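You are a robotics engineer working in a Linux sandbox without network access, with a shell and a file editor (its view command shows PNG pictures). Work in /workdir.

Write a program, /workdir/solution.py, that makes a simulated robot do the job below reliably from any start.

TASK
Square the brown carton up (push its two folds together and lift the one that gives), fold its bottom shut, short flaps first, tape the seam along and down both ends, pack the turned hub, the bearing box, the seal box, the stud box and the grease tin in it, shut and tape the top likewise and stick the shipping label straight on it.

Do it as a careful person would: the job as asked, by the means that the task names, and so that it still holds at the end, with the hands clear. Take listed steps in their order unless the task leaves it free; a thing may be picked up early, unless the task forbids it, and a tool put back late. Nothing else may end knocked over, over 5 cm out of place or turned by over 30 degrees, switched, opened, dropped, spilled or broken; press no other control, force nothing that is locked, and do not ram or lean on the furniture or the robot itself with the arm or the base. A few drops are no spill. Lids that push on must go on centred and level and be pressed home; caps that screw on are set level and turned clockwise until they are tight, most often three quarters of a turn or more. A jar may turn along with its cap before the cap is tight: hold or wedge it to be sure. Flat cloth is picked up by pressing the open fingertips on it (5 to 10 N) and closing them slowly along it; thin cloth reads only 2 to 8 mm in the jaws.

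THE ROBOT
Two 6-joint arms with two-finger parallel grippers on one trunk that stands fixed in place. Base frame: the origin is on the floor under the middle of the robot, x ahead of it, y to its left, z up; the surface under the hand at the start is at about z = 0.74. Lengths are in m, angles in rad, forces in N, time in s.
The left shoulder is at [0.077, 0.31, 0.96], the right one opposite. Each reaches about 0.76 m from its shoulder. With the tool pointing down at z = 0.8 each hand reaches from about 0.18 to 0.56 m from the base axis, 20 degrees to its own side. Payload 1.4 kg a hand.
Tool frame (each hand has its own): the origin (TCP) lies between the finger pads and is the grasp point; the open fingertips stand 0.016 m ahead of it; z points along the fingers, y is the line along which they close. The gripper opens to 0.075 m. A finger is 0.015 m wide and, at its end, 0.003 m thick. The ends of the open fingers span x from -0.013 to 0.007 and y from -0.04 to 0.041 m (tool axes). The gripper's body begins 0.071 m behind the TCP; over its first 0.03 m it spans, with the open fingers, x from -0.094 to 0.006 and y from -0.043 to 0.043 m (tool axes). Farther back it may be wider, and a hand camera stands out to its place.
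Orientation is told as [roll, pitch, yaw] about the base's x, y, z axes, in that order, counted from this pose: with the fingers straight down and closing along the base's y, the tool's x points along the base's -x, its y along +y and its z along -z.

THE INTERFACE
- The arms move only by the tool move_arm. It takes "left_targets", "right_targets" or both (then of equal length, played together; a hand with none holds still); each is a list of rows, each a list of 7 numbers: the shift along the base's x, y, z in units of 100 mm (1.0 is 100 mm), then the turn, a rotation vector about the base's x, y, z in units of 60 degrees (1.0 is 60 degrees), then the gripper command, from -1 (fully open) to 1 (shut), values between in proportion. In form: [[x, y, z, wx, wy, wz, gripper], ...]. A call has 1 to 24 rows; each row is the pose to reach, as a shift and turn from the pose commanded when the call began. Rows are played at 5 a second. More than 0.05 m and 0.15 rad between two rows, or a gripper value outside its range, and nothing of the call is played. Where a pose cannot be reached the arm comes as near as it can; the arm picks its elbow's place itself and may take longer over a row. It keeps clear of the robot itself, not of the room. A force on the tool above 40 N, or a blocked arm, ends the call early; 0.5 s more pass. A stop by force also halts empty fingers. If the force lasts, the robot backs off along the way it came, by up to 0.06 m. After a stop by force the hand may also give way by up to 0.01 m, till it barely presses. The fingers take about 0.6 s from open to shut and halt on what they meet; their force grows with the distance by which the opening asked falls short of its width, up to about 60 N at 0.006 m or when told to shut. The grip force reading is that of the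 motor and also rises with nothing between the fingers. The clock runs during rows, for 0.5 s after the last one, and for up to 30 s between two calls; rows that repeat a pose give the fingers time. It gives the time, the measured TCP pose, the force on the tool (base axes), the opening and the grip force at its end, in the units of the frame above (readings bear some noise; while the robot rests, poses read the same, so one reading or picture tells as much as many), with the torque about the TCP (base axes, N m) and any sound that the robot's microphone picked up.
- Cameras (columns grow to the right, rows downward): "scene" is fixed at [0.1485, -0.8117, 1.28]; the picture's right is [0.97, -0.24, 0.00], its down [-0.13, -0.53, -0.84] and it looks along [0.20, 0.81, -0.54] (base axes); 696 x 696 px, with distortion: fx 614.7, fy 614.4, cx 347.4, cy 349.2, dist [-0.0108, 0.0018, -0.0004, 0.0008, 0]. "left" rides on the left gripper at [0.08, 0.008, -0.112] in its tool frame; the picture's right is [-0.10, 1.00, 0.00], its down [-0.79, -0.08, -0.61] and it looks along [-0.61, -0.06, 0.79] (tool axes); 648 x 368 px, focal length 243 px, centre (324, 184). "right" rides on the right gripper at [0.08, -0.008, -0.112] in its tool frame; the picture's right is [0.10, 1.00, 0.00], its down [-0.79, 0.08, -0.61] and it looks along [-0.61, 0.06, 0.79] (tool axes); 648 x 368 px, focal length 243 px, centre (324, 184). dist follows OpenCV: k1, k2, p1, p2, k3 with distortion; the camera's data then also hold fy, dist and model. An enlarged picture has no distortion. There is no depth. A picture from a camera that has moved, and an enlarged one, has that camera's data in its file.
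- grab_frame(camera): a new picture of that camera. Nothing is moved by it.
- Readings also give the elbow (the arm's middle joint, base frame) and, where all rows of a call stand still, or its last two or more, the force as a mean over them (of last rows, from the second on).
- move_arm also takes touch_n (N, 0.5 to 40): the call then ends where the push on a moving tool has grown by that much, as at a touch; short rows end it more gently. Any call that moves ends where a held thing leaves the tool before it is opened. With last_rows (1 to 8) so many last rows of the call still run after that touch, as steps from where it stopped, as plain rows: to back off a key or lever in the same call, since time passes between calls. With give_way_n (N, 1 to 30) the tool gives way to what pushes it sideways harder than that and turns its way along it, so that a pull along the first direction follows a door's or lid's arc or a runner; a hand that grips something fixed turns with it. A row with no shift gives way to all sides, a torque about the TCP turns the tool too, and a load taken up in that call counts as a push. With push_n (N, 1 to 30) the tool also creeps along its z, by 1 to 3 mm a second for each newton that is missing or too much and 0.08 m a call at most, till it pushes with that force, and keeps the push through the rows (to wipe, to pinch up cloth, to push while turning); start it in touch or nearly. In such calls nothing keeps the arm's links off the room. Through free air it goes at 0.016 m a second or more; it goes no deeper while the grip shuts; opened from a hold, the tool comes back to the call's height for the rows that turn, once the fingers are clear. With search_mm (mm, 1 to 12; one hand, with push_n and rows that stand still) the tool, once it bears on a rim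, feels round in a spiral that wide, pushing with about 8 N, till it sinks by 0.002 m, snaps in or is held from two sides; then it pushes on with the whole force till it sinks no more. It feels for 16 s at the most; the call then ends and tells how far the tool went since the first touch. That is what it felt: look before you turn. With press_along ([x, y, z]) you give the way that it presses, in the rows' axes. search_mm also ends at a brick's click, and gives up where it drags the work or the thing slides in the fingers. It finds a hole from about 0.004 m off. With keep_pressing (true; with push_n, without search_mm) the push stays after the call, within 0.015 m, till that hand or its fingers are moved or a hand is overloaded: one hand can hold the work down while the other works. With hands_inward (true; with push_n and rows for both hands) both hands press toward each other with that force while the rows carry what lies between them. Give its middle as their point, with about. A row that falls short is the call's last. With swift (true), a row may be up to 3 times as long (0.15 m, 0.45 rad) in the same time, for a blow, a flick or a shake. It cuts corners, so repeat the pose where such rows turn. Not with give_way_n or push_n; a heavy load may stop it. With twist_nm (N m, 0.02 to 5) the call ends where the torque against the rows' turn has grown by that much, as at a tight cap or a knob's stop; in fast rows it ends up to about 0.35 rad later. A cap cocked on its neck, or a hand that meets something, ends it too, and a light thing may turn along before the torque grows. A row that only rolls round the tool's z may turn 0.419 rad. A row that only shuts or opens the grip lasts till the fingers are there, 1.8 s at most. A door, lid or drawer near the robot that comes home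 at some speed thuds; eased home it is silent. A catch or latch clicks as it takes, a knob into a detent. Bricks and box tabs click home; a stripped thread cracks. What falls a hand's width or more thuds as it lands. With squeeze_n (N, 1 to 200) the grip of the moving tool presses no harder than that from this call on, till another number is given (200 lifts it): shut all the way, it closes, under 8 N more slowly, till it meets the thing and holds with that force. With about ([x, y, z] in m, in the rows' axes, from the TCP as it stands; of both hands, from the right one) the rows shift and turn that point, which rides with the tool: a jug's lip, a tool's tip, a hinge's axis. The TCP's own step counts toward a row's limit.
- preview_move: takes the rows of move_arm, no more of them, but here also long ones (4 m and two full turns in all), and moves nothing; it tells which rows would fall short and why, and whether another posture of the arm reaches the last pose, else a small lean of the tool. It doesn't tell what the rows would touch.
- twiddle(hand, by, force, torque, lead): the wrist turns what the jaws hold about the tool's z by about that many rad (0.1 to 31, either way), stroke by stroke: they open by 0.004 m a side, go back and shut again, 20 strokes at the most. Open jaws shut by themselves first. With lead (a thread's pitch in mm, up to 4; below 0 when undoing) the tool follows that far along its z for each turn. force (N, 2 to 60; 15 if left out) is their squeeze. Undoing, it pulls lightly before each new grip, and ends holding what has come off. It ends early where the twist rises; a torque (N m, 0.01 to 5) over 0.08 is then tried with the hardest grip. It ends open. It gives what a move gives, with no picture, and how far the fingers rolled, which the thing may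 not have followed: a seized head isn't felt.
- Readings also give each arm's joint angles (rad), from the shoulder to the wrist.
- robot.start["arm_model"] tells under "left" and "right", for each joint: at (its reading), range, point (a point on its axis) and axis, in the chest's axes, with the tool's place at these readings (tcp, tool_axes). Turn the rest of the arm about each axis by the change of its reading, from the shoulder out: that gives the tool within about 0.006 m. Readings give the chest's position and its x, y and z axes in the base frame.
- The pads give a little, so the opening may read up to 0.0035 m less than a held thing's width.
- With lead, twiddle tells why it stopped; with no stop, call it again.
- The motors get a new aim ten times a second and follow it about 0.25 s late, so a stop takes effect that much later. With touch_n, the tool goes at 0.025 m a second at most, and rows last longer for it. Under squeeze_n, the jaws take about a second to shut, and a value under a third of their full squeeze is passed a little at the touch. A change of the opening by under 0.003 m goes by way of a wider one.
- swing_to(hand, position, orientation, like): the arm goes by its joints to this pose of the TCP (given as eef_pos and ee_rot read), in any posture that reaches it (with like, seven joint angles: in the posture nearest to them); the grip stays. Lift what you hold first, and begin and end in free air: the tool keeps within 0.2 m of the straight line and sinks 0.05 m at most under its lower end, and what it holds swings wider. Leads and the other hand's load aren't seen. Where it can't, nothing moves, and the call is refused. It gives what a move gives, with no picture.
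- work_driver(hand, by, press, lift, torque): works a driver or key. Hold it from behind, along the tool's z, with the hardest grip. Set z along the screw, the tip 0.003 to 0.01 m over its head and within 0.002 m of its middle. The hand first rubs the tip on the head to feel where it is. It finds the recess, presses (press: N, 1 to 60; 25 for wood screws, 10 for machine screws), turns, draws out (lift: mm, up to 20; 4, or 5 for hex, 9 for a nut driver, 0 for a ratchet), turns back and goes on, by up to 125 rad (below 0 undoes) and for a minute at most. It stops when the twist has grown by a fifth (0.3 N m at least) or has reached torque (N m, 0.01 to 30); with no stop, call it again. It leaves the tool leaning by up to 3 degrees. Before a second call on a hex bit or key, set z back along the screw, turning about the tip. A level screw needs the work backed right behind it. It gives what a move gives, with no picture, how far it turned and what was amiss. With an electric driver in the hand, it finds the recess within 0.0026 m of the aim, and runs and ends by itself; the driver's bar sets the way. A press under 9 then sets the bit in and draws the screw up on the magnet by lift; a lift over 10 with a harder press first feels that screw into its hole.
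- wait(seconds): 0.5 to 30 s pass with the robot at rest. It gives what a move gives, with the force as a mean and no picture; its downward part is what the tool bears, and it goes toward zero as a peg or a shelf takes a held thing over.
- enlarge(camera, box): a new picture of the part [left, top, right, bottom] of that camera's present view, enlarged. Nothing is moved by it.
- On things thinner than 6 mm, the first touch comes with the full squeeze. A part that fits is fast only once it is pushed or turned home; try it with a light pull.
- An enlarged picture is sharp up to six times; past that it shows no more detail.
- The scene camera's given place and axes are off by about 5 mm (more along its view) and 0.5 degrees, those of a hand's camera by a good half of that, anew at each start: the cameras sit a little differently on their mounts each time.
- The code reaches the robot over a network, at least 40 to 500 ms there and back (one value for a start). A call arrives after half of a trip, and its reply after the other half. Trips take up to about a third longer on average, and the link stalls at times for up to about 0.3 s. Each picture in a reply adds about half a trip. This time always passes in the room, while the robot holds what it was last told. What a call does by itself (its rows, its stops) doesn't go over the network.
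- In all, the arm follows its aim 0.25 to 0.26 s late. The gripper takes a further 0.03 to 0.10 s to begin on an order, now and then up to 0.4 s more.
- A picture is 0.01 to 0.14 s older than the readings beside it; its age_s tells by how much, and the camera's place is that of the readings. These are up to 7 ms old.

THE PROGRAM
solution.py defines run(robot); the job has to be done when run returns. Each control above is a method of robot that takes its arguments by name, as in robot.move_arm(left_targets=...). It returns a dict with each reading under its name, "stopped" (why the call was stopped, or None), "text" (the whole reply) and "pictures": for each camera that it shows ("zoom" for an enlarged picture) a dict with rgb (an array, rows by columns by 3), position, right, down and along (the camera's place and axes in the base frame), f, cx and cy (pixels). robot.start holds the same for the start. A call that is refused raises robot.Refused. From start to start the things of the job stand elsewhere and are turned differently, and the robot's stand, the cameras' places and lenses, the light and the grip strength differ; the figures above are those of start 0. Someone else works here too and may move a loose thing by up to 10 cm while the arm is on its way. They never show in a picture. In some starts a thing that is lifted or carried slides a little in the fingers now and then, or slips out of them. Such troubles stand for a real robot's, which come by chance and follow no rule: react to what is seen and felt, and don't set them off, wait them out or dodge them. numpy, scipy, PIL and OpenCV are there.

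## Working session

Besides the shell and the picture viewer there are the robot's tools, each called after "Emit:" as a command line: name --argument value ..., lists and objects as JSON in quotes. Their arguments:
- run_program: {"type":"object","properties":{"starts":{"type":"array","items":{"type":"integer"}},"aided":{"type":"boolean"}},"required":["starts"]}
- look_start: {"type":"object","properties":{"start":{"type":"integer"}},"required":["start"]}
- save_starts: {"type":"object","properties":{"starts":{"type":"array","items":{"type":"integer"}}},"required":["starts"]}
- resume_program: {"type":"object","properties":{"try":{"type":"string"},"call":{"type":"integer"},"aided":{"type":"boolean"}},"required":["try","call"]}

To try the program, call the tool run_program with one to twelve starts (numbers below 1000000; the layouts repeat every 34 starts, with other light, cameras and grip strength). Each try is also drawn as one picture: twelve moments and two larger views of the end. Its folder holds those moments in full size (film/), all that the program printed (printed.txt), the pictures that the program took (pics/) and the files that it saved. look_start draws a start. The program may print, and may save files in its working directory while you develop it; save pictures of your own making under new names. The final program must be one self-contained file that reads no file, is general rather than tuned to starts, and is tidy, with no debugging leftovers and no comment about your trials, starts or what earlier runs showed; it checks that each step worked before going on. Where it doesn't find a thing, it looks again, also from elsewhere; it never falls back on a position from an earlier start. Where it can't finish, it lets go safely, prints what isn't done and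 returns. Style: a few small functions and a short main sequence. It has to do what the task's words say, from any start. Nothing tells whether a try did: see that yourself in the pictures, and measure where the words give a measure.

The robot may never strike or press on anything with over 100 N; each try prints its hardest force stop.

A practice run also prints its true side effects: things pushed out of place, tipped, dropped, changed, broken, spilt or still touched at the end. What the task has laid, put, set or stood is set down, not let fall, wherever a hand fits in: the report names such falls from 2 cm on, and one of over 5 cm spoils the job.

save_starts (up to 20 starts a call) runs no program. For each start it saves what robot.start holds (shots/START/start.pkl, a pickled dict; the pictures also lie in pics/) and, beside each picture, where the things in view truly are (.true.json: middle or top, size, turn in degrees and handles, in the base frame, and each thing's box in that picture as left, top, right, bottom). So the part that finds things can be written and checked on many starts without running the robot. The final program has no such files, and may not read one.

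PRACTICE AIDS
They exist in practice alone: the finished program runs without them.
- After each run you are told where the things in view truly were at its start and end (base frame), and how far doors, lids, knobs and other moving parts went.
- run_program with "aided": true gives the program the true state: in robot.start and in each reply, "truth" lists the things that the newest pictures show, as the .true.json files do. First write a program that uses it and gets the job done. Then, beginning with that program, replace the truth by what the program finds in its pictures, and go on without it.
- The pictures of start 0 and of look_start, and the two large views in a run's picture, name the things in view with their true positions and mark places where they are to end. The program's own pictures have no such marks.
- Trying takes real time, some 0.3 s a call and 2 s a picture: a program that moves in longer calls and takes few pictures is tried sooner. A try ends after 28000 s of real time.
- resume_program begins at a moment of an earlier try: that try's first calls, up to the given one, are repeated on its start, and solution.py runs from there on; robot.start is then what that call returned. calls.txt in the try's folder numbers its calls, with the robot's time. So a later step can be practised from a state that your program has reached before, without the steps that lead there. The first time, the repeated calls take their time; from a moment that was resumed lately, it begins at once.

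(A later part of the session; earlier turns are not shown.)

```bash
cd /workdir; cat dev/tape.py dev/label.py
```

```text
GUN_BALLS = np.array([(0.037 + 0.03 * c, 0.0085 + 0.03 * s, 0, 0.03) for s, c in map(sincos, range(0, 360, 45))]
                     + [(0.1415, -0.0505, z, 0.014) for z in (-0.014, 0.014)] + [(0.115, -0.025, 0, 0.027)]
                     + [(u, -0.017, 0, 0.018) for u in (-0.138, -0.11, -0.08, -0.05)])
ROLLER, GUN_MASS = vec(0.1415, -0.0505, 0), vec(0.03, 0, 0)
Grasp = namedtuple('Grasp', 'at R')
REVERSED = Grasp(vec(-0.057, -0.017, 0), facing(0, 15, 180))
LIFTED = Grasp(REVERSED.at - (0.008, 0, 0.007), REVERSED.R)
TOWING = [Grasp(vec(u, -0.017, 0), turn(X, -tilt) @ facing(way, lean)) for u, way, lean, tilt in (
    (-0.07, 0, 30, 0), (-0.09, 0, 35, 0), (-0.11, 0, 40, 0), (-0.12, 0, 44, 8), (-0.12, 0, 44, 16), (-0.12, 0, 44, 24),
    (-0.09, 0, 10, 0), (-0.09, 0, 10, 20), (-0.09, 0, 30, -20),
    (-0.08, 180, 0, 0), (-0.08, 180, 25, 0), (-0.08, 180, 20, 20), (-0.08, 180, 20, -20))]
ROLLER_WAY = ((0.165, -0.055, 90), (0.1, 0.016, 90), (0, 0.012, 82), (-0.075, 0.012, 40), (-0.13, 0.012, 25), (-0.12, -0.036, 25), (-0.175, -0.02, 70))


def grasp_aim(gun, grasp, up=0.0):
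    return Aim(gun(*grasp.at[:2], GUN_HEIGHT + up), gun.R @ grasp.R, OPEN)


def gun_balls(gun):
    return np.c_[gun(0, 0, GUN_HEIGHT) + GUN_BALLS[:, :3] @ gun.R.T, GUN_BALLS[:, 3]]


def hold_gun(rig, grasp):
    """From now on the right arm's aims place the roller."""
    rig.grasp, local = grasp, lambda p: (p - grasp.at) @ grasp.R
    rig.right.work_with(local(ROLLER), (4.2, local(GUN_MASS)), np.c_[local(GUN_BALLS[:, :3]), GUN_BALLS[:, 3]])


def drooping(degrees):
    """The grasp after the gun has slid down in the fingers and turned by so much."""
    faced = turn(Y, -degrees)
    return Grasp(REVERSED.at + faced @ Z * np.interp(degrees, (8, 17), (-0.003, 0.018)), faced @ REVERSED.R)


def gun_droop(rig):
    """Roughly by how many degrees the gun has slid down in the fingers: the roll's red core then looks smaller."""
    R = rig.right
    held, R.held = R.held, R.held[:0]
    view, R.held = rig.eyes.hand(R), held
    outlines = cv2.findContours(np.uint8(view.open * view.share('red') > 0.5), cv2.RETR_EXTERNAL, cv2.CHAIN_APPROX_SIMPLE)[0]
    wide, high = max((cv2.boundingRect(outline)[2:] for outline in outlines), default=(1, 1))
    radius = min(wide ** 2 / (8 * high) + high / 2, 0.75 * wide) / view.K[0, 0]
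    log('gun in hand %.3f' % radius, true_pitch(R.R @ REVERSED.R.T))  # DEV
    return np.interp(radius, (0.18, 0.31, 0.38), (58, 17, 0))


def check_droop(rig):
    if gun_droop(rig) > 8:
        raise Upset('the tape gun has slid in the hand')


def grip_gun(rig, grasp):
    """Close the right hand on the lying gun's handle."""
    R, before = rig.right, rig.gun
    R.work_with(np.zeros(3))
    rig.arrive({R: grasp_aim(before, grasp, 0.08)}, 'tape gun', lambda: see_gun(rig, before).off(before) > 0.025)
    rig.gun_home = rig.gun_home or rig.gun
    for up in (0.03, 0.0):
        rig.follow({R: [grasp_aim(rig.gun, grasp, up)]}, speed=0.1)
        rig.settle(R, within=0.002)
    rig.go(R, grip=SHUT, hold=3)
    if not 0.012 < R.width < 0.03:
        raise Upset('the tape gun is not in the hand')


def release_gun(rig, spot):
    R = rig.right
    rig.go(R, grip=OPEN, hold=2)
    rig.shift(R, 0.08 * Z)
    R.work_with(FINGERTIP)
    see_gun(rig, spot)


def take_gun(rig):
    grip_gun(rig, REVERSED)
    hold_gun(rig, LIFTED)
    rig.blocks = {name: block for name, block in rig.blocks.items() if name not in ('roll', 'handle')}
    rig.shift(rig.right, 0.07 * Z, speed=0.1)
    check_droop(rig)


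def lay_gun(rig, spot):
    """Set the gun down flat and let go; if it droops, the table turns it level."""
    R, droop = rig.right, gun_droop(rig)
    lying = lambda up: grasp_aim(spot, REVERSED, up)._replace(grip=SHUT)
    hold_gun(rig, drooping(droop))
    R.work_with(np.zeros(3), R.load, R.held)
    rig.travel({R: lying(0.05 + 0.2 * sincos(droop)[0])})
    rig.follow({R: [lying(0.025)]}, speed=0.08)
    rig.steer(R, X, Y)
    rig.follow({R: [lying(0.0)]}, speed=0.05)
    R.work_with(np.zeros(3))
    rig.grasp = None
    rig.go(R, speed=0.05, spin=0.2)
    release_gun(rig, spot)


def tow_way(rig, goal):
    """Where to slide the gun (the goal, or a stop from which another grasp reaches it), the grasp and the ease."""
    near = rig.others(('roll', 'handle'))

    def hold(start, end):
        aims = lambda grasp: (grasp_aim(start.toward(end, share), grasp, up) for up in (0, 0.08) for share in (0, 1, 0.5))
        return rig.easiest(rig.right, TOWING, aims, near, 0.1)

    def eases(stop):
        yield 10 * gap(gun_balls(stop), rig.others(('table', 'roll', 'handle'))) - 0.1
        yield from (hold(*leg)[1] for leg in ((rig.gun, stop), (stop, goal)))
    stop = goal
    if hold(rig.gun, goal)[1] < 0:
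        stops = [Spot((rig.low[0] + x, y), rig.gun.toward(goal, share).heading)
                 for y in np.arange(-0.7, -0.45, 0.04) for x in (0.1, 0.14, 0.07) for share in (0.5, 0.7, 0.3, 0.85)]
        stop = best_of([goal] + stops, eases, 0.05)[0]
    return stop, *hold(rig.gun, stop)


def tow_gun(rig, goal):
    """Slide the lying gun along the table by its handle."""
    R = rig.right
    R.work_with(np.zeros(3))
    goal, grasp, ease = tow_way(rig, goal)
    log('gun tow', grasp.at[0], ease, goal.at, goal.heading)  # DEV
    if ease < -0.2:
        raise Stuck('the tape gun is out of reach')
    grip_gun(rig, grasp)
    rig.follow({R: [grasp_aim(rig.gun.toward(goal, share), grasp)._replace(grip=SHUT) for share in (0.25, 0.5, 0.75, 1)]}, speed=0.08, spin=0.3)
    rig.steer(R, X, Y)
    rig.go(R, hold=1)
    release_gun(rig, goal)


def gun_rest(rig):
    """A place far to the right where the gun can be taken both ways."""
    R, near = rig.right, rig.others(('table', 'carton', 'roll', 'handle'))

    def eases(spot):
        yield 10 * (spot(-0.1)[0] - rig.low[0]) + 0.1
        yield 10 * gap(gun_balls(spot), near + [rig.carton.hull()])
        yield from (rig.ease(R, grasp_aim(spot, grasp, up), near) for grasp in (REVERSED, TOWING[0]) for up in (0, 0.08))
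    R.work_with(np.zeros(3))
    rests = [Spot((x, y), way) for y in np.arange(-0.72, -0.5, 0.02) for way in range(20, 80, 10) for x in rig.low[0] + vec(0.1, 0.07, 0.13)]
    rest = best_of(rests, eases, 0.12)[0]
    log('gun rest', rest.at, rest.heading)  # DEV
    R.work_with(FINGERTIP)
    return rest


def move_gun(rig, spot):
    until(rig, 'move the tape gun', lambda: not rig.grasp and rig.gun.off(spot) < 0.025, lambda: (lay_gun if rig.grasp else tow_gun)(rig, spot), 8)


def roller_aim(rig, carton, u, z, dip, push=np.zeros(3)):
    """The aim for the roller at u along the seam and z over the top, the gun's head dipped by so many degrees.

    It allows for the twist that a low handle gives the wrist."""
    twist, aside = turn(Z, np.interp(dip, (40, 80), (-1.5, 0))), np.interp(dip, (25, 85), (-0.007, 0.001))
    return Aim(carton.spot(u, aside, carton.rim + 0.002 + z), carton.spot.R @ twist @ turn(Y, dip) @ turn(X, 90) @ rig.grasp.R, SHUT, push)


def astride_aim(carton, up, width, press=0.0, back=0.0):
    """The aim for the left hand with a finger on each long flap."""
    return Aim(carton.spot(-0.075 - back, 0, carton.rim + 0.002 + up), facing(carton.spot.heading, 40), jaws(width), -press * Z)


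def steadying_aim(carton, up=0.0, press=0.0, against=0.0):
    """The aim for the left hand on the far long flap, out of the gun's way."""
    return Aim(carton.spot(-0.035, 0.018, carton.rim + 0.002 + up), facing(carton.spot.heading - 60, 60, 45), SHUT, -press * Z - against * carton.spot.a)


def hold_flaps(rig):
    """Press both long flaps flat with the left hand, while the gun waits at the right end."""
    L, R = rig.arms
    carton = arrive(rig, {L: astride_aim(rig.carton, 0.085, 0.075), R: roller_aim(rig, rig.carton, LONG / 2 + 0.06, -0.035, 90)})
    rig.settle(L)
    for step in (((0.045, 0.075), (0.03, 0.075, 5), (0.022, 0.066, 9)), ((0.012, 0.052, 13),), ((0.002, 0.03, 16),) * 2):
        rig.follow({L: [astride_aim(carton, *pose) for pose in step]}, speed=0.06)
    carton = see_carton(rig, carton.bent(LONGS, 89), carton)
    if min(carton.flaps[LONGS]) < 55 or L.at[2] > L.aim.at[2] + 0.009:
        raise Upset('the long flaps do not go down')


def run_tape(rig, aside):
    """Run the roller up one end, along the seam and down the other end, and cut the tape there."""
    L, R = rig.arms
    carton, box, end = rig.carton, rig.carton.spot, (LONG + BOARD) / 2 + 0.012
    a, height, track = box.a, carton.rim + 0.002, carton._replace(spot=box.moved(0, aside))

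    def roll(poses, push, *free):
        for pose in poses:
            rig.follow({R: [roller_aim(rig, track, *pose, push)]}, speed=0.05, spin=0.4)
            rig.steer(R, box.n, *free)
            log('gun', ((R.at - box(0, 0, height)) @ box.R * 1000).round(), (R.force @ box.R).round(), rig.reply.get('heard', ''))  # DEV

    rig.follow({R: [roller_aim(rig, track, end + away, -0.055, 90) for away in (0.018, 0.01)]}, speed=0.06)
    check_droop(rig)
    log('gun at q0 [0 0 0] [0 0 0] err')  # DEV
    rig.settle(R, within=0.003)
    roll([(end, z, 90) for z in (-0.055, -0.035, -0.012)], -6 * a, Z)
    roll([(end, 0.004, 90), (end - 0.012, 0.016, 90)], -1.5 * a)
    rig.follow({L: [astride_aim(carton, 0.002, 0.03, 13)]})
    roll([(end - 0.02, 0.012, 90)], -4 * Z, a)
    roll([(0.08, 0.012, 82), (0.055, 0.012, 78), (0.03, 0.012, 78), (0.007, 0.012, 82)], -8 * Z, a)
    shot(rig, 'half', box(0, 0, height), .35)  # DEV
    rig.follow({L: [astride_aim(carton, 0.005, 0.03), astride_aim(carton, 0.035, 0.03, 0, 0.01), Aim(box(-0.1, 0.09, height + 0.05), steadying_aim(carton).R),
                    Aim(box(-0.03, 0.12, height + 0.05), grip=SHUT)]}, speed=0.12)
    roll([(-0.022, 0.012, 69), (-0.05, 0.012, 55), (-0.075, 0.012, 40)], -8 * Z, a)
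    roll([(-0.09, 0.012, 32), (-0.1, 0.012, 32)], -8 * Z, a)
    roll([(-0.1, 0.014, 28), (-end - 0.01, 0.012, 25)], 0 * a, a, Z)
    rig.follow({L: [steadying_aim(carton, 0.025)]}, speed=0.12)
    rig.settle(L, within=0.003)
    rig.follow({L: [steadying_aim(carton, 0, 15)]}, speed=0.05)
    shot(rig, 'steady', box(0, 0, height), .35)  # DEV
    roll([(-end - 0.01, -0.004, 25), (-end - 0.006, -0.019, 25)], 0 * a, a, Z)
    roll([(-end, -0.019, 25), (-end, -0.015, 25)], 3 * a, Z)
    rig.follow({L: [steadying_aim(carton, 0, 15, 3)]}, speed=0.05)
    roll([(-end, -0.016, 25)], 5 * a, Z)
    roll([(-end, z, 25) for z in (-0.02, -0.029, -0.038)] + [(-end, -0.048, 33)], 7 * a, Z)
    shot(rig, 'finish', box(-end, 0, height), .25)  # DEV
    roll([(-end, -0.056, 48), (-end - 0.004, -0.056, 58)], 4 * a, Z)
    rig.follow({L: [steadying_aim(carton, 0, 15)], R: [roller_aim(rig, track, -end - 0.01, -0.056, 62)]}, speed=0.05)
    roll([(-end - 0.03, -0.05, 65), (-end - 0.06, -0.02, 70), (-end - 0.06, 0.04, 70)], 0 * a)
    rig.follow({L: [steadying_aim(carton, 0.004), steadying_aim(carton, 0.05)]}, speed=0.1)
    see_carton(rig, carton.bent(LONGS, 90), carton.bent(LONGS, 50))


def tape_lookouts(rig, near):
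    """Aims from which the hands see the carton's top and both its ends."""
    box, top = rig.carton.spot, rig.carton.rim + 0.002
    poses = ((-0.14, 0.03, 0.06, -10, 25), (0.2, -0.03, 0.08, 135, 20)) if near else ((-0.15, 0.07, 0.09, -20, 30), (0.19, -0.065, 0.11, 112, 20))
    return {arm: Aim(box(u, v, top + up), facing(box.heading + way, lean), SHUT) for arm, (u, v, up, way, lean) in zip(rig.arms, poses)}


def is_taped(rig):
    """Whether the tape is seen along the seam and down both ends; in doubt it is looked at from a second place."""
    views, top = [], rig.carton.rim + 0.002
    for near in (False, True):
        rig.travel(tape_lookouts(rig, near))
        shut = see_carton(rig, *(rig.carton.bent(LONGS, angle) for angle in (90, 50))).bent(LONGS, 90)
        box = shut.spot
        fresh = [rig.eyes.close_up(box(0, 0, top), 0.35), *map(rig.eyes.hand, rig.arms)]
        views += fresh + [aligned(view, shut.solids()) for view in fresh]
        log('shot', last_pic())  # DEV
        stretches = [([box(u, 0, top) for u in np.linspace(-0.09, 0.09, 10)], Z)]
        stretches += [([box(end * (LONG + BOARD) / 2, 0, top - z) for z in (0.016, 0.026, 0.036)], end * box.a) for end in (1, -1)]
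        if min([taped_share(views, np.array(points), normal, box.n) for points, normal in stretches]) > (0.85 if near else 0.95):
            note_carton(rig, shut)
            return True
    return False


def tape(rig):
    def done():
        park(rig, rig.left)
        move_gun(rig, rig.gun_rest)
        return passes and is_taped(rig)

    def step():
        fold_longs(rig)
        bring(rig, rig.taping, 0.016 if passes else 0.03)
        park(rig, rig.left)
        take_gun(rig)
        hold_flaps(rig)
        passes.append((0, 0, -0.01, 0.01)[len(passes) % 4])
        run_tape(rig, passes[-1])
    passes = []
    until(rig, 'tape the seam', done, step, 7)


def pinch_aim(label, z, style, back=0.0, width=0.0):
    """The aim for jaws over and under the label's near end."""
    faced = facing(label.heading + style[0], *style[1:])
    return Aim(label(-0.035, 0, z) - back * unit(faced[:, 2] * (1, 1, 0)), faced, jaws(width))


def label_style(rig, carton):
    """How the left hand can both take the label and lay it on the carton, and how easy that is."""
    L, berth = rig.left, carton.spot.moved(0, LABEL_BERTH)
    near, shut = rig.others(('label', 'feeder', 'carton')), carton.bent(range(4), 90).hull()

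    def eases(style):
        yield from (rig.ease(L, pinch_aim(rig.label, LABEL_HEIGHT + up, style, back, 0.03), near + [shut]) for up, back in ((0, 0), (0, 0.035), (0.07, 0.03)))
        yield from (rig.ease(L, pinch_aim(berth, carton.rim + 0.006, style, back), near) for back in (0, 0.04))
    return best_of([(off, lean, roll) for off in (0, -15, 15, -30) for lean in (75, 68, 82) for roll in (-90, 90)], eases, 0.07)


def take_label(rig):
    """Pinch the end that juts out and peel the label off its feeder."""
    L, before = rig.left, rig.label
    park(rig, rig.right)
    rig.travel({L: Aim(before(-0.06, 0, 0.17), facing(heading(before.at - L.shoulder), 35), OPEN)})
    label = see_label(rig, before)
    rig.pinch = label_style(rig, rig.carton)[0]
    log('note pinch', rig.pinch)  # DEV
    aim = lambda up, *how: pinch_aim(label, LABEL_HEIGHT + up, rig.pinch, *how)
    rig.travel({L: aim(0.015, 0.035, 0.03)})
    for back in (0.028, 0):
        rig.follow({L: [aim(0, back, 0.03)]}, speed=0.05)
        rig.settle(L)
    rig.go(L, grip=SHUT, hold=3)
    L.work_with(FINGERTIP, NO_LOAD, [(0, 0, z, 0.035) for z in (0.04, 0.08)])
    rig.follow({L: [aim(0.07, 0.035)]}, speed=0.04)


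def lay_label(rig):
    """Lay the label on the far long flap, pin it with the right hand and draw the left one out from under it."""
    L, R = rig.arms
    aim = lambda up, *how: pinch_aim(berth, top + up, rig.pinch, *how)
    top, berth = rig.carton.rim + 0.003, rig.carton.spot.moved(0, LABEL_BERTH)
    watch = Aim(berth(0.07, 0, top + 0.11), facing(berth.heading + 150, 15), SHUT)
    goal = berth = arrive(rig, {L: aim(0.07), R: watch}).spot.moved(0, LABEL_BERTH)
    rig.follow({L: [aim(0.052)]}, speed=0.1)
    rig.settle(L)
    seen = see_held_label(rig, berth, top + 0.052)
    berth = Spot(goal.at - (seen(-0.035) - berth(-0.035)), 2 * goal.heading - seen.heading)
    for up in (0.045, 0.025, 0.012, 0.004):
        rig.follow({L: [aim(up)]}, speed=0.04)
        rig.settle(L, within=0.002, tries=1)
    rig.follow({R: [Aim(goal(0.025, 0, top + 0.02))]}, speed=0.1)
    rig.settle(R, within=0.002)
    rig.follow({R: [Aim(goal(0.025, 0, top), push=-7 * Z)]}, speed=0.04, hold=2)
    L.work_with(FINGERTIP)
    rig.follow({L: [aim(0.007, 0, 0.008)]}, hold=2)
    rig.follow({L: [aim(0.007, 0.045, 0.008)]}, speed=0.03)
    rig.follow({L: [aim(0.06, 0.07, 0.008)], R: [Aim(goal(0.025, 0, top + 0.02))]}, speed=0.1)
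    park(rig, L)


def inspect_label(rig):
    way = heading(rig.carton.spot.at - rig.right.shoulder)
    rig.travel({rig.right: Aim(Spot(rig.carton.spot(0, LABEL_BERTH), way)(-0.04, 0, rig.carton.rim + 0.11), facing(way, 12), SHUT)})
    return see_laid_label(rig)


def smooth_label(rig, label):
    """Stroke the label down from its middle to both ends, along its middle and along its edges."""
    R = rig.right
    faced = facing(heading(label.at - R.shoulder), 25)
    for v in (0, -0.021, 0.021):
        for way in (-1, 1):
            aim = lambda u, up, press=0: Aim(label(u * way, v, rig.carton.rim + 0.003 + up), faced, SHUT, -press * Z)
            rig.follow({R: [aim(0, 0.015)]}, speed=0.1)
            rig.settle(R, within=0.003)
            rig.follow({R: [aim(0, 0, 8), aim(0.02, 0, 8), aim(0.05, 0, 8), aim(0.05, 0.015)]}, speed=0.04)


def stick_label(rig):
    def lay():
        if not len(rig.left.held):
            bring(rig, station)
            take_label(rig)
        lay_label(rig)
        done.add('laid')

    def smooth():
        smooth_label(rig, inspect_label(rig))
        done.add('smoothed')
    done, station = set(), labelling_station(rig)
    until(rig, 'lay the label on the carton', lambda: 'laid' in done, lay, 4)
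    until(rig, 'smooth the label down', lambda: 'smoothed' in done, smooth, 3)
    askew = inspect_label(rig).heading - rig.carton.spot.heading
    if abs(askew) > 8:
        raise Stuck(f'the label is {abs(askew):.0f} degrees askew')
```

Emit:
run_program --starts '[352,353,354,355,356,357,358,359,360,361,362,363]'

```text
start 352: the program ran to its end; ended at 1238 s after 776 calls; force stops 0; side effects: none; picture: runs/077_start352/film.png
truly, at the start (base frame, m): turned hub middle [0.307, -0.131, 0.755], turned -141.0 degrees; brown carton inside top [0.387, -0.292, 0.818], turned -79.0 degrees; bearing box middle [0.398, -0.075, 0.75], turned 68.0 degrees; seal box middle [0.445, 0.143, 0.751], turned -122.0 degrees; stud box middle [0.485, 0.016, 0.754], turned -58.0 degrees; grease tin middle [0.347, 0.207, 0.753], turned -39.0 degrees; shipping label middle [0.599, -0.008, 0.815], turned -81.0 degrees; brown carton left bottom flap middle [0.341, -0.27, 0.748], turned to 0.0 degrees (shut 90.0, open 0.0); brown carton front bottom flap middle [0.343, -0.301, 0.742], turned to 0.0 degrees (shut 90.0, open 0.0); brown carton left wall middle [0.42, -0.255, 0.748], turned to 2.0 degrees (shut 90.0, open 0.0); brown carton left top flap middle [0.498, -0.239, 0.748], turned to 0.0 degrees (shut 90.0, open 0.0); brown carton back bottom flap middle [0.372, -0.448, 0.751], turned to 0.0 degrees (shut 90.0, open 0.0); brown carton front top flap middle [0.508, -0.268, 0.742], turned to 0.0 degrees (shut 90.0, open 0.0); brown carton back wall middle [0.455, -0.431, 0.751], turned to 178.0 degrees (shut 90.0, open 0.0); brown carton right bottom flap middle [0.382, -0.476, 0.744], turned to -0.0 degrees (shut 90.0, open 0.0); brown carton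 right wall middle [0.461, -0.461, 0.744], turned to 2.0 degrees (shut 90.0, open 0.0)
truly, at the end (base frame, m): brown carton middle [0.473, -0.148, 0.787], turned -50.0 degrees; shipping label middle [0.441, -0.179, 0.836], turned -140.0 degrees; brown carton back top flap middle [0.386, -0.225, 0.833], turned to 89.9 degrees (shut 90.0, open 0.0); brown carton right top flap middle [0.458, -0.252, 0.829], turned to 90.0 degrees (shut 90.0, open 0.0); brown carton back wall middle [0.357, -0.249, 0.787], turned to 91.3 degrees (shut 90.0, open 0.0); brown carton front top flap middle [0.443, -0.173, 0.833], turned to 90.3 degrees (shut 90.0, open 0.0); brown carton right wall middle [0.483, -0.281, 0.787], turned to 88.7 degrees (shut 90.0, open 0.0); brown carton left top flap middle [0.371, -0.146, 0.829], turned to 90.0 degrees (shut 90.0, open 0.0); brown carton back bottom flap middle [0.386, -0.225, 0.742], turned to 90.0 degrees (shut 90.0, open 0.0); brown carton left wall middle [0.346, -0.117, 0.787], turned to 88.7 degrees (shut 90.0, open 0.0); red tape gun middle [0.509, -0.651, 0.769], turned 27.0 degrees
truly, parts that move: brown carton left bottom flap turns from 90 (shut) to 0 (open) degrees: 0 at the start, 0 to 146.4 on the way, 89.7 at the end; brown carton front bottom flap turns from 90 (shut) to 0 (open) degrees: 0 at the start, -1.5 to 90.3 on the way, 90 at the end; brown carton left wall turns from 90 (shut) to 0 (open) degrees: 2 at the start, 2 to 96 on the way, 88.7 at the end; brown carton left top flap turns from 90 (shut) to 0 (open) degrees: 0 at the start, -70.7 to 141.3 on the way, 90 at the end; brown carton back bottom flap turns from 90 (shut) to 0 (open) degrees: 0 at the start, -1.5 to 90.3 on the way, 90 at the end;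 brown carton front top flap turns from 90 (shut) to 0 (open) degrees: 0 at the start, -0.1 to 90.3 on the way, 90.3 at the end; brown carton back wall turns from 90 (shut) to 0 (open) degrees: 178 at the start, 45 to 178 on the way, 91.3 at the end; brown carton right bottom flap turns from 90 (shut) to 0 (open) degrees: -0 at the start, -0 to 149.7 on the way, 89.7 at the end
Interrupted while trying to turn the carton over: the carton has been moved.

start 353: the program ran to its end; ended at 1242 s after 790 calls; force stops 0; side effects: none; picture: runs/077_start353/film.png
truly, at the start (base frame, m): brown carton middle [0.377, -0.083, 0.742], turned -87.0 degrees; turned hub middle [0.391, 0.208, 0.755], turned 36.0 degrees; brown carton inside top [0.338, -0.086, 0.818], turned -87.0 degrees; bearing box middle [0.258, 0.042, 0.75], turned -72.0 degrees; seal box middle [0.476, 0.27, 0.751], turned 79.0 degrees; stud box middle [0.335, 0.115, 0.754], turned 94.0 degrees; grease tin middle [0.305, 0.294, 0.753], turned 104.0 degrees; shipping label middle [0.555, 0.121, 0.815], turned -84.0 degrees; brown carton left bottom flap middle [0.296, -0.058, 0.748], turned to 0.0 degrees (shut 90.0, open 0.0); brown carton front bottom flap middle [0.293, -0.088, 0.742], turned to 0.0 degrees (shut 90.0, open 0.0); brown carton left wall middle [0.375, -0.053, 0.748], turned to 2.0 degrees (shut 90.0, open 0.0); brown carton left top flap middle [0.455, -0.049, 0.748], turned to 0.0 degrees (shut 90.0, open 0.0); brown carton back bottom flap middle [0.302, -0.238, 0.751], turned to 0.0 degrees (shut 90.0, open 0.0); brown carton front top flap middle [0.461, -0.079, 0.742], turned to 0.0 degrees (shut 90.0, open 0.0); brown carton back wall middle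 [0.385, -0.233, 0.751], turned to 178.0 degrees (shut 90.0, open 0.0); brown carton right bottom flap middle [0.307, -0.268, 0.744], turned to -0.0 degrees (shut 90.0, open 0.0)
truly, at the end (base frame, m): brown carton middle [0.464, -0.161, 0.787], turned -54.0 degrees; shipping label middle [0.43, -0.182, 0.835], turned -143.0 degrees; brown carton back top flap middle [0.372, -0.23, 0.833], turned to 89.9 degrees (shut 90.0, open 0.0); brown carton right top flap middle [0.442, -0.263, 0.829], turned to 90.0 degrees (shut 90.0, open 0.0); brown carton back wall middle [0.341, -0.253, 0.787], turned to 91.1 degrees (shut 90.0, open 0.0); brown carton right wall middle [0.464, -0.293, 0.787], turned to 88.9 degrees (shut 90.0, open 0.0); brown carton front top flap middle [0.433, -0.183, 0.833], turned to 90.3 degrees (shut 90.0, open 0.0); brown carton left top flap middle [0.362, -0.151, 0.829], turned to 90.0 degrees (shut 90.0, open 0.0); brown carton back bottom flap middle [0.372, -0.23, 0.742], turned to 90.0 degrees (shut 90.0, open 0.0); red tape gun middle [0.447, -0.538, 0.769], turned 6.0 degrees; brown carton left wall middle [0.34, -0.12, 0.787], turned to 88.9 degrees (shut 90.0, open 0.0); label feeder middle [0.588, 0.124, 0.777], turned -84.0 degrees
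truly, parts that move: brown carton left bottom flap turns from 90 (shut) to 0 (open) degrees: 0 at the start, 0 to 146.8 on the way, 89.7 at the end; brown carton front bottom flap turns from 90 (shut) to 0 (open) degrees: 0 at the start, -0.8 to 90.3 on the way, 90 at the end; brown carton left wall turns from 90 (shut) to 0 (open) degrees: 2 at the start, 2 to 93.6 on the way, 88.9 at the end; brown carton left top flap turns from 90 (shut) to 0 (open) degrees: 0 at the start, -73.9 to 141.4 on the way, 90 at the end; brown carton back bottom flap turns from 90 (shut) to 0 (open) degrees: 0 at the start, -1.2 to 90.3 on the way, 90 at the end; brown carton front top flap turns from 90 (shut) to 0 (open) degrees: 0 at the start, 0 to 90.3 on the way, 90.3 at the end; brown carton back wall turns from 90 (shut) to 0 (open) degrees: 178 at the start, 45 to 178 on the way, 91.1 at the end; brown carton right bottom flap turns from 90 (shut) to 0 (open) degrees: -0 at the start, -0 to 149.9 on the way, 89.7 at the end
Interrupted while trying to fold the long flaps: stopped in row 5 (left hand): the arm was blocked (hand on something outside); the commanded pose is now the measured one.

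start 354: the program ran to its end; ended at 1314 s after 815 calls; force stops 0; side effects: none; picture: runs/077_start354/film.png
truly, at the start (base frame, m): brown carton middle [0.376, -0.152, 0.742], turned -81.0 degrees; turned hub middle [0.354, 0.255, 0.755], turned 4.0 degrees; brown carton inside top [0.337, -0.158, 0.818], turned -81.0 degrees; bearing box middle [0.268, 0.036, 0.75], turned -35.0 degrees; seal box middle [0.298, 0.161, 0.751], turned -103.0 degrees; stud box middle [0.445, 0.056, 0.754], turned 29.0 degrees; grease tin middle [0.253, 0.248, 0.753], turned -10.0 degrees; shipping label middle [0.535, 0.137, 0.815], turned -93.0 degrees; brown carton left bottom flap middle [0.292, -0.135, 0.748], turned to 0.0 degrees (shut 90.0, open 0.0); brown carton left wall middle [0.371, -0.122, 0.748], turned to 2.0 degrees (shut 90.0, open 0.0); brown carton front bottom flap middle [0.293, -0.165, 0.742], turned to 0.0 degrees (shut 90.0, open 0.0); brown carton left top flap middle [0.45, -0.109, 0.748], turned to 0.0 degrees (shut 90.0, open 0.0); brown carton front top flap middle [0.458, -0.138, 0.742], turned to 0.0 degrees (shut 90.0, open 0.0); brown carton back bottom flap middle [0.317, -0.313, 0.751], turned to 0.0 degrees (shut 90.0, open 0.0); brown carton back wall middle [0.4, -0.299, 0.751], turned to 178.0 degrees (shut 90.0, open 0.0); brown carton right bottom flap middle [0.326, -0.342, 0.744], turned to -0.0 degrees (shut 90.0, open 0.0)
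truly, at the end (base frame, m): brown carton middle [0.476, -0.145, 0.787], turned -49.0 degrees; shipping label middle [0.443, -0.168, 0.835], turned -139.0 degrees; brown carton back top flap middle [0.388, -0.22, 0.833], turned to 90.0 degrees (shut 90.0, open 0.0); brown carton right top flap middle [0.462, -0.247, 0.829], turned to 90.0 degrees (shut 90.0, open 0.0); brown carton back wall middle [0.359, -0.244, 0.787], turned to 89.7 degrees (shut 90.0, open 0.0); brown carton front top flap middle [0.447, -0.17, 0.833], turned to 90.3 degrees (shut 90.0, open 0.0); brown carton right wall middle [0.487, -0.276, 0.787], turned to 90.3 degrees (shut 90.0, open 0.0); brown carton left top flap middle [0.373, -0.143, 0.829], turned to 90.0 degrees (shut 90.0, open 0.0); red tape gun middle [0.433, -0.496, 0.769], turned 35.0 degrees; brown carton left wall middle [0.348, -0.114, 0.787], turned to 90.3 degrees (shut 90.0, open 0.0); brown carton front bottom flap middle [0.447, -0.17, 0.742], turned to 90.0 degrees (shut 90.0, open 0.0); label feeder middle [0.568, 0.135, 0.777], turned -93.0 degrees
truly, parts that move: brown carton left bottom flap turns from 90 (shut) to 0 (open) degrees: 0 at the start, 0 to 152.9 on the way, 89.7 at the end; brown carton left wall turns from 90 (shut) to 0 (open) degrees: 2 at the start, 2 to 95.4 on the way, 90.3 at the end; brown carton front bottom flap turns from 90 (shut) to 0 (open) degrees: 0 at the start, -1.2 to 90.4 on the way, 90 at the end; brown carton left top flap turns from 90 (shut) to 0 (open) degrees: 0 at the start, -81.3 to 141.2 on the way, 90 at the end; brown carton front top flap turns from 90 (shut) to 0 (open) degrees: 0 at the start, 0 to 90.3 on the way, 90.3 at the end; brown carton back bottom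 flap turns from 90 (shut) to 0 (open) degrees: 0 at the start, -1.1 to 90.4 on the way, 90 at the end; brown carton back wall turns from 90 (shut) to 0 (open) degrees: 178 at the start, 45 to 178 on the way, 89.7 at the end; brown carton right bottom flap turns from 90 (shut) to 0 (open) degrees: -0 at the start, -0 to 149.4 on the way, 89.7 at the end

start 355: the program ran to its end; ended at 408 s after 202 calls; force stops 0; side effects: kit carton back bottom is still touched; picture: runs/077_start355/film.png
truly, at the start (base frame, m): brown carton middle [0.438, -0.192, 0.742], turned -60.0 degrees; turned hub middle [0.43, 0.167, 0.755], turned -26.0 degrees; brown carton inside top [0.404, -0.212, 0.818], turned -60.0 degrees; bearing box middle [0.51, 0.074, 0.75], turned 50.0 degrees; seal box middle [0.573, 0.224, 0.751], turned -3.0 degrees; stud box middle [0.415, -0.011, 0.754], turned -107.0 degrees; grease tin middle [0.438, 0.272, 0.753], turned -179.0 degrees; shipping label middle [0.621, 0.076, 0.815], turned -107.0 degrees; brown carton left bottom flap middle [0.354, -0.206, 0.748], turned to 0.0 degrees (shut 90.0, open 0.0); brown carton left wall middle [0.423, -0.166, 0.748], turned to 2.0 degrees (shut 90.0, open 0.0); brown carton front bottom flap middle [0.365, -0.234, 0.742], turned to 0.0 degrees (shut 90.0, open 0.0); brown carton left top flap middle [0.492, -0.126, 0.748], turned to 0.0 degrees (shut 90.0, open 0.0); brown carton front top flap middle [0.51, -0.15, 0.742], turned to 0.0 degrees (shut 90.0, open 0.0); brown carton back bottom flap middle [0.44, -0.364, 0.751], turned to 0.0 degrees (shut 90.0, open 0.0); brown carton back wall middle [0.513, -0.322, 0.751], turned to 178.0 degrees (shut 90.0, open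 0.0); brown carton right bottom flap middle [0.459, -0.388, 0.744], turned to -0.0 degrees (shut 90.0, open 0.0)
truly, at the end (base frame, m): brown carton middle [0.336, -0.185, 0.75], turned -90.0 degrees; bearing box middle [0.51, 0.074, 0.75], turned 50.0 degrees; seal box middle [0.573, 0.224, 0.751], turned -3.0 degrees; shipping label middle [0.621, 0.076, 0.815], turned -107.0 degrees; brown carton right top flap middle [0.375, -0.295, 0.854], turned to 0.0 degrees (shut 90.0, open 0.0); brown carton back top flap middle [0.344, -0.191, 0.925], turned to 0.1 degrees (shut 90.0, open 0.0); brown carton right wall middle [0.303, -0.295, 0.819], turned to 87.6 degrees (shut 90.0, open 0.0); brown carton back wall middle [0.269, -0.191, 0.888], turned to 92.4 degrees (shut 90.0, open 0.0); brown carton right bottom flap middle [0.231, -0.295, 0.784], turned to -0.0 degrees (shut 90.0, open 0.0); brown carton back bottom flap middle [0.194, -0.191, 0.85], turned to 1.6 degrees (shut 90.0, open 0.0); brown carton front top flap middle [0.412, -0.185, 0.787], turned to 0.8 degrees (shut 90.0, open 0.0); brown carton left top flap middle [0.374, -0.081, 0.854], turned to 0.1 degrees (shut 90.0, open 0.0); brown carton left wall middle [0.303, -0.081, 0.819], turned to 87.6 degrees (shut 90.0, open 0.0); brown carton front bottom flap middle [0.261, -0.185, 0.713], turned to -0.1 degrees (shut 90.0, open 0.0); brown carton left bottom flap middle [0.231, -0.081, 0.784], turned to 0.1 degrees (shut 90.0, open 0.0); red tape gun middle [0.418, -0.698, 0.769], turned 20.0 degrees
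truly, parts that move: brown carton left bottom flap turns from 90 (shut) to 0 (open) degrees: 0 at the start, 0 to 0.1 on the way, 0.1 at the end; brown carton left wall turns from 90 (shut) to 0 (open) degrees: 2 at the start, 2 to 100.2 on the way, 87.6 at the end; brown carton front bottom flap turns from 90 (shut) to 0 (open) degrees: 0 at the start, -0.4 to 0.1 on the way, -0.1 at the end; brown carton left top flap turns from 90 (shut) to 0 (open) degrees: 0 at the start, 0 to 0.1 on the way, 0.1 at the end; brown carton front top flap turns from 90 (shut) to 0 (open) degrees: 0 at the start, 0 to 0.9 on the way, 0.8 at the end; brown carton back bottom flap turns from 90 (shut) to 0 (open) degrees: 0 at the start, 0 to 1.7 on the way, 1.6 at the end; brown carton back wall turns from 90 (shut) to 0 (open) degrees: 178 at the start, 45 to 178 on the way, 92.4 at the end; brown carton right bottom flap turns from 90 (shut) to 0 (open) degrees: -0 at the start, -0 to -0 on the way, -0 at the end
Stopped: the carton is not to be seen. Not done: stand it bottom up, fold the short bottom flaps, fold the long bottom flaps, tape the bottom, turn the carton upright, pack the goods, fold the short top flaps, fold the long top flaps, tape the top, stick the label on, put the tape gun back.

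start 356: the program ran to its end; ended at 1551 s after 888 calls; force stops 0; side effects: none; picture: runs/077_start356/film.png
truly, at the start (base frame, m): brown carton middle [0.334, -0.207, 0.742], turned -96.0 degrees; turned hub middle [0.271, 0.147, 0.755], turned 102.0 degrees; brown carton inside top [0.295, -0.203, 0.818], turned -96.0 degrees; bearing box middle [0.281, 0.067, 0.75], turned 176.0 degrees; seal box middle [0.406, 0.213, 0.751], turned 108.0 degrees; stud box middle [0.384, 0.005, 0.754], turned -124.0 degrees; grease tin middle [0.292, 0.25, 0.753], turned 143.0 degrees; shipping label middle [0.517, 0.152, 0.815], turned -102.0 degrees; brown carton left bottom flap middle [0.258, -0.169, 0.748], turned to 0.0 degrees (shut 90.0, open 0.0); brown carton left wall middle [0.337, -0.177, 0.748], turned to 2.0 degrees (shut 90.0, open 0.0); brown carton front bottom flap middle [0.251, -0.198, 0.742], turned to 0.0 degrees (shut 90.0, open 0.0); brown carton left top flap middle [0.417, -0.184, 0.748], turned to 0.0 degrees (shut 90.0, open 0.0); brown carton front top flap middle [0.418, -0.215, 0.742], turned to 0.0 degrees (shut 90.0, open 0.0); label feeder middle [0.55, 0.145, 0.777], turned -102.0 degrees; brown carton back bottom flap middle [0.236, -0.347, 0.751], turned to 0.0 degrees (shut 90.0, open 0.0); brown carton back wall middle [0.32, -0.356, 0.751], turned to 178.0 degrees (shut 90.0, open 0.0)
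truly, at the end (base frame, m): brown carton middle [0.513, -0.112, 0.787], turned -43.0 degrees; shipping label middle [0.486, -0.143, 0.835], turned -132.0 degrees; brown carton back top flap middle [0.438, -0.2, 0.833], turned to 89.9 degrees (shut 90.0, open 0.0); brown carton back wall middle [0.412, -0.228, 0.787], turned to 91.5 degrees (shut 90.0, open 0.0); brown carton right top flap middle [0.513, -0.217, 0.829], turned to 90.0 degrees (shut 90.0, open 0.0); brown carton left top flap middle [0.413, -0.123, 0.829], turned to 90.0 degrees (shut 90.0, open 0.0); brown carton front top flap middle [0.488, -0.14, 0.833], turned to 90.3 degrees (shut 90.0, open 0.0); brown carton right wall middle [0.541, -0.242, 0.787], turned to 88.5 degrees (shut 90.0, open 0.0); brown carton back bottom flap middle [0.438, -0.2, 0.742], turned to 90.0 degrees (shut 90.0, open 0.0); brown carton left wall middle [0.384, -0.098, 0.787], turned to 88.5 degrees (shut 90.0, open 0.0); label feeder middle [0.549, 0.145, 0.777], turned -102.0 degrees; red tape gun middle [0.511, -0.597, 0.769], turned 22.0 degrees
truly, parts that move: brown carton left bottom flap turns from 90 (shut) to 0 (open) degrees: 0 at the start, 0 to 152.5 on the way, 89.7 at the end; brown carton left wall turns from 90 (shut) to 0 (open) degrees: 2 at the start, 2 to 106.4 on the way, 88.5 at the end; brown carton front bottom flap turns from 90 (shut) to 0 (open) degrees: 0 at the start, -0.7 to 90.3 on the way, 90 at the end; brown carton left top flap turns from 90 (shut) to 0 (open) degrees: 0 at the start, -98 to 141.3 on the way, 90 at the end; brown carton front top flap turns from 90 (shut) to 0 (open) degrees: 0 at the start, -0.3 to 90.3 on the way, 90.3 at the end; brown carton back bottom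 flap turns from 90 (shut) to 0 (open) degrees: 0 at the start, 0 to 90.3 on the way, 90 at the end; brown carton back wall turns from 90 (shut) to 0 (open) degrees: 178 at the start, 45 to 178 on the way, 91.5 at the end; brown carton right wall turns from 90 (shut) to 0 (open) degrees: 2 at the start, 2 to 135 on the way, 88.5 at the end
Interrupted while trying to pack the turned hub: the turned hub is not in the hand.
Interrupted while trying to pack the turned hub: the turned hub is not in the hand.
Interrupted while trying to pack the stud box: the stud box is not in the hand.
Interrupted while trying to pack the stud box: the stud box has been moved.

start 357: the program ran to its end; ended at 1462 s after 847 calls; force stops 0; side effects: none; picture: runs/077_start357/film.png
truly, at the start (base frame, m): brown carton middle [0.494, -0.157, 0.742], turned -92.0 degrees; turned hub middle [0.69, 0.173, 0.755], turned 29.0 degrees; brown carton inside top [0.454, -0.155, 0.818], turned -92.0 degrees; bearing box middle [0.426, 0.066, 0.75], turned -96.0 degrees; seal box middle [0.515, 0.32, 0.751], turned 35.0 degrees; stud box middle [0.525, 0.075, 0.754], turned -68.0 degrees; grease tin middle [0.572, 0.223, 0.753], turned 22.0 degrees; shipping label middle [0.664, 0.057, 0.815], turned -101.0 degrees; brown carton left bottom flap middle [0.415, -0.123, 0.748], turned to 0.0 degrees (shut 90.0, open 0.0); brown carton front bottom flap middle [0.41, -0.153, 0.742], turned to 0.0 degrees (shut 90.0, open 0.0); brown carton left wall middle [0.495, -0.127, 0.748], turned to 2.0 degrees (shut 90.0, open 0.0); brown carton back bottom flap middle [0.404, -0.303, 0.751], turned to 0.0 degrees (shut 90.0, open 0.0); brown carton right bottom flap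 middle [0.407, -0.333, 0.744], turned to -0.0 degrees (shut 90.0, open 0.0); brown carton back wall middle [0.488, -0.306, 0.751], turned to 178.0 degrees (shut 90.0, open 0.0); brown carton left top flap middle [0.575, -0.13, 0.748], turned to 0.0 degrees (shut 90.0, open 0.0); brown carton front top flap middle [0.578, -0.16, 0.742], turned to 0.0 degrees (shut 90.0, open 0.0)
truly, at the end (base frame, m): brown carton middle [0.538, -0.092, 0.787], turned -40.0 degrees; shipping label middle [0.51, -0.125, 0.835], turned -129.0 degrees; brown carton back top flap middle [0.465, -0.181, 0.833], turned to 89.9 degrees (shut 90.0, open 0.0); brown carton back wall middle [0.44, -0.211, 0.787], turned to 90.3 degrees (shut 90.0, open 0.0); brown carton right top flap middle [0.542, -0.195, 0.829], turned to 90.0 degrees (shut 90.0, open 0.0); brown carton left top flap middle [0.436, -0.107, 0.829], turned to 90.0 degrees (shut 90.0, open 0.0); brown carton front top flap middle [0.514, -0.121, 0.833], turned to 90.3 degrees (shut 90.0, open 0.0); brown carton right wall middle [0.571, -0.22, 0.787], turned to 89.7 degrees (shut 90.0, open 0.0); brown carton back bottom flap middle [0.465, -0.181, 0.742], turned to 90.0 degrees (shut 90.0, open 0.0); brown carton left wall middle [0.407, -0.083, 0.787], turned to 89.7 degrees (shut 90.0, open 0.0); red tape gun middle [0.579, -0.523, 0.769], turned 18.0 degrees
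truly, parts that move: brown carton left bottom flap turns from 90 (shut) to 0 (open) degrees: 0 at the start, 0 to 146 on the way, 89.7 at the end; brown carton front bottom flap turns from 90 (shut) to 0 (open) degrees: 0 at the start, -0.3 to 90.3 on the way, 90 at the end; brown carton left wall turns from 90 (shut) to 0 (open) degrees: 2 at the start, 2 to 108.6 on the way, 89.7 at the end; brown carton back bottom flap turns from 90 (shut) to 0 (open) degrees: 0 at the start, 0 to 90.3 on the way, 90 at the end; brown carton right bottom flap turns from 90 (shut) to 0 (open) degrees: -0 at the start, -0 to 146.3 on the way, 89.7 at the end; brown carton back wall turns from 90 (shut) to 0 (open) degrees: 178 at the start, 45 to 178 on the way, 90.3 at the end; brown carton left top flap turns from 90 (shut) to 0 (open) degrees: 0 at the start, -73.8 to 141.3 on the way, 90 at the end; brown carton front top flap turns from 90 (shut) to 0 (open) degrees: 0 at the start, -0.1 to 90.3 on the way, 90.3 at the end
Interrupted while trying to pack the bearing box: the bearing box has been moved.

start 358: the program ran to its end; ended at 1527 s after 861 calls; force stops 0; side effects: none; picture: runs/077_start358/film.png
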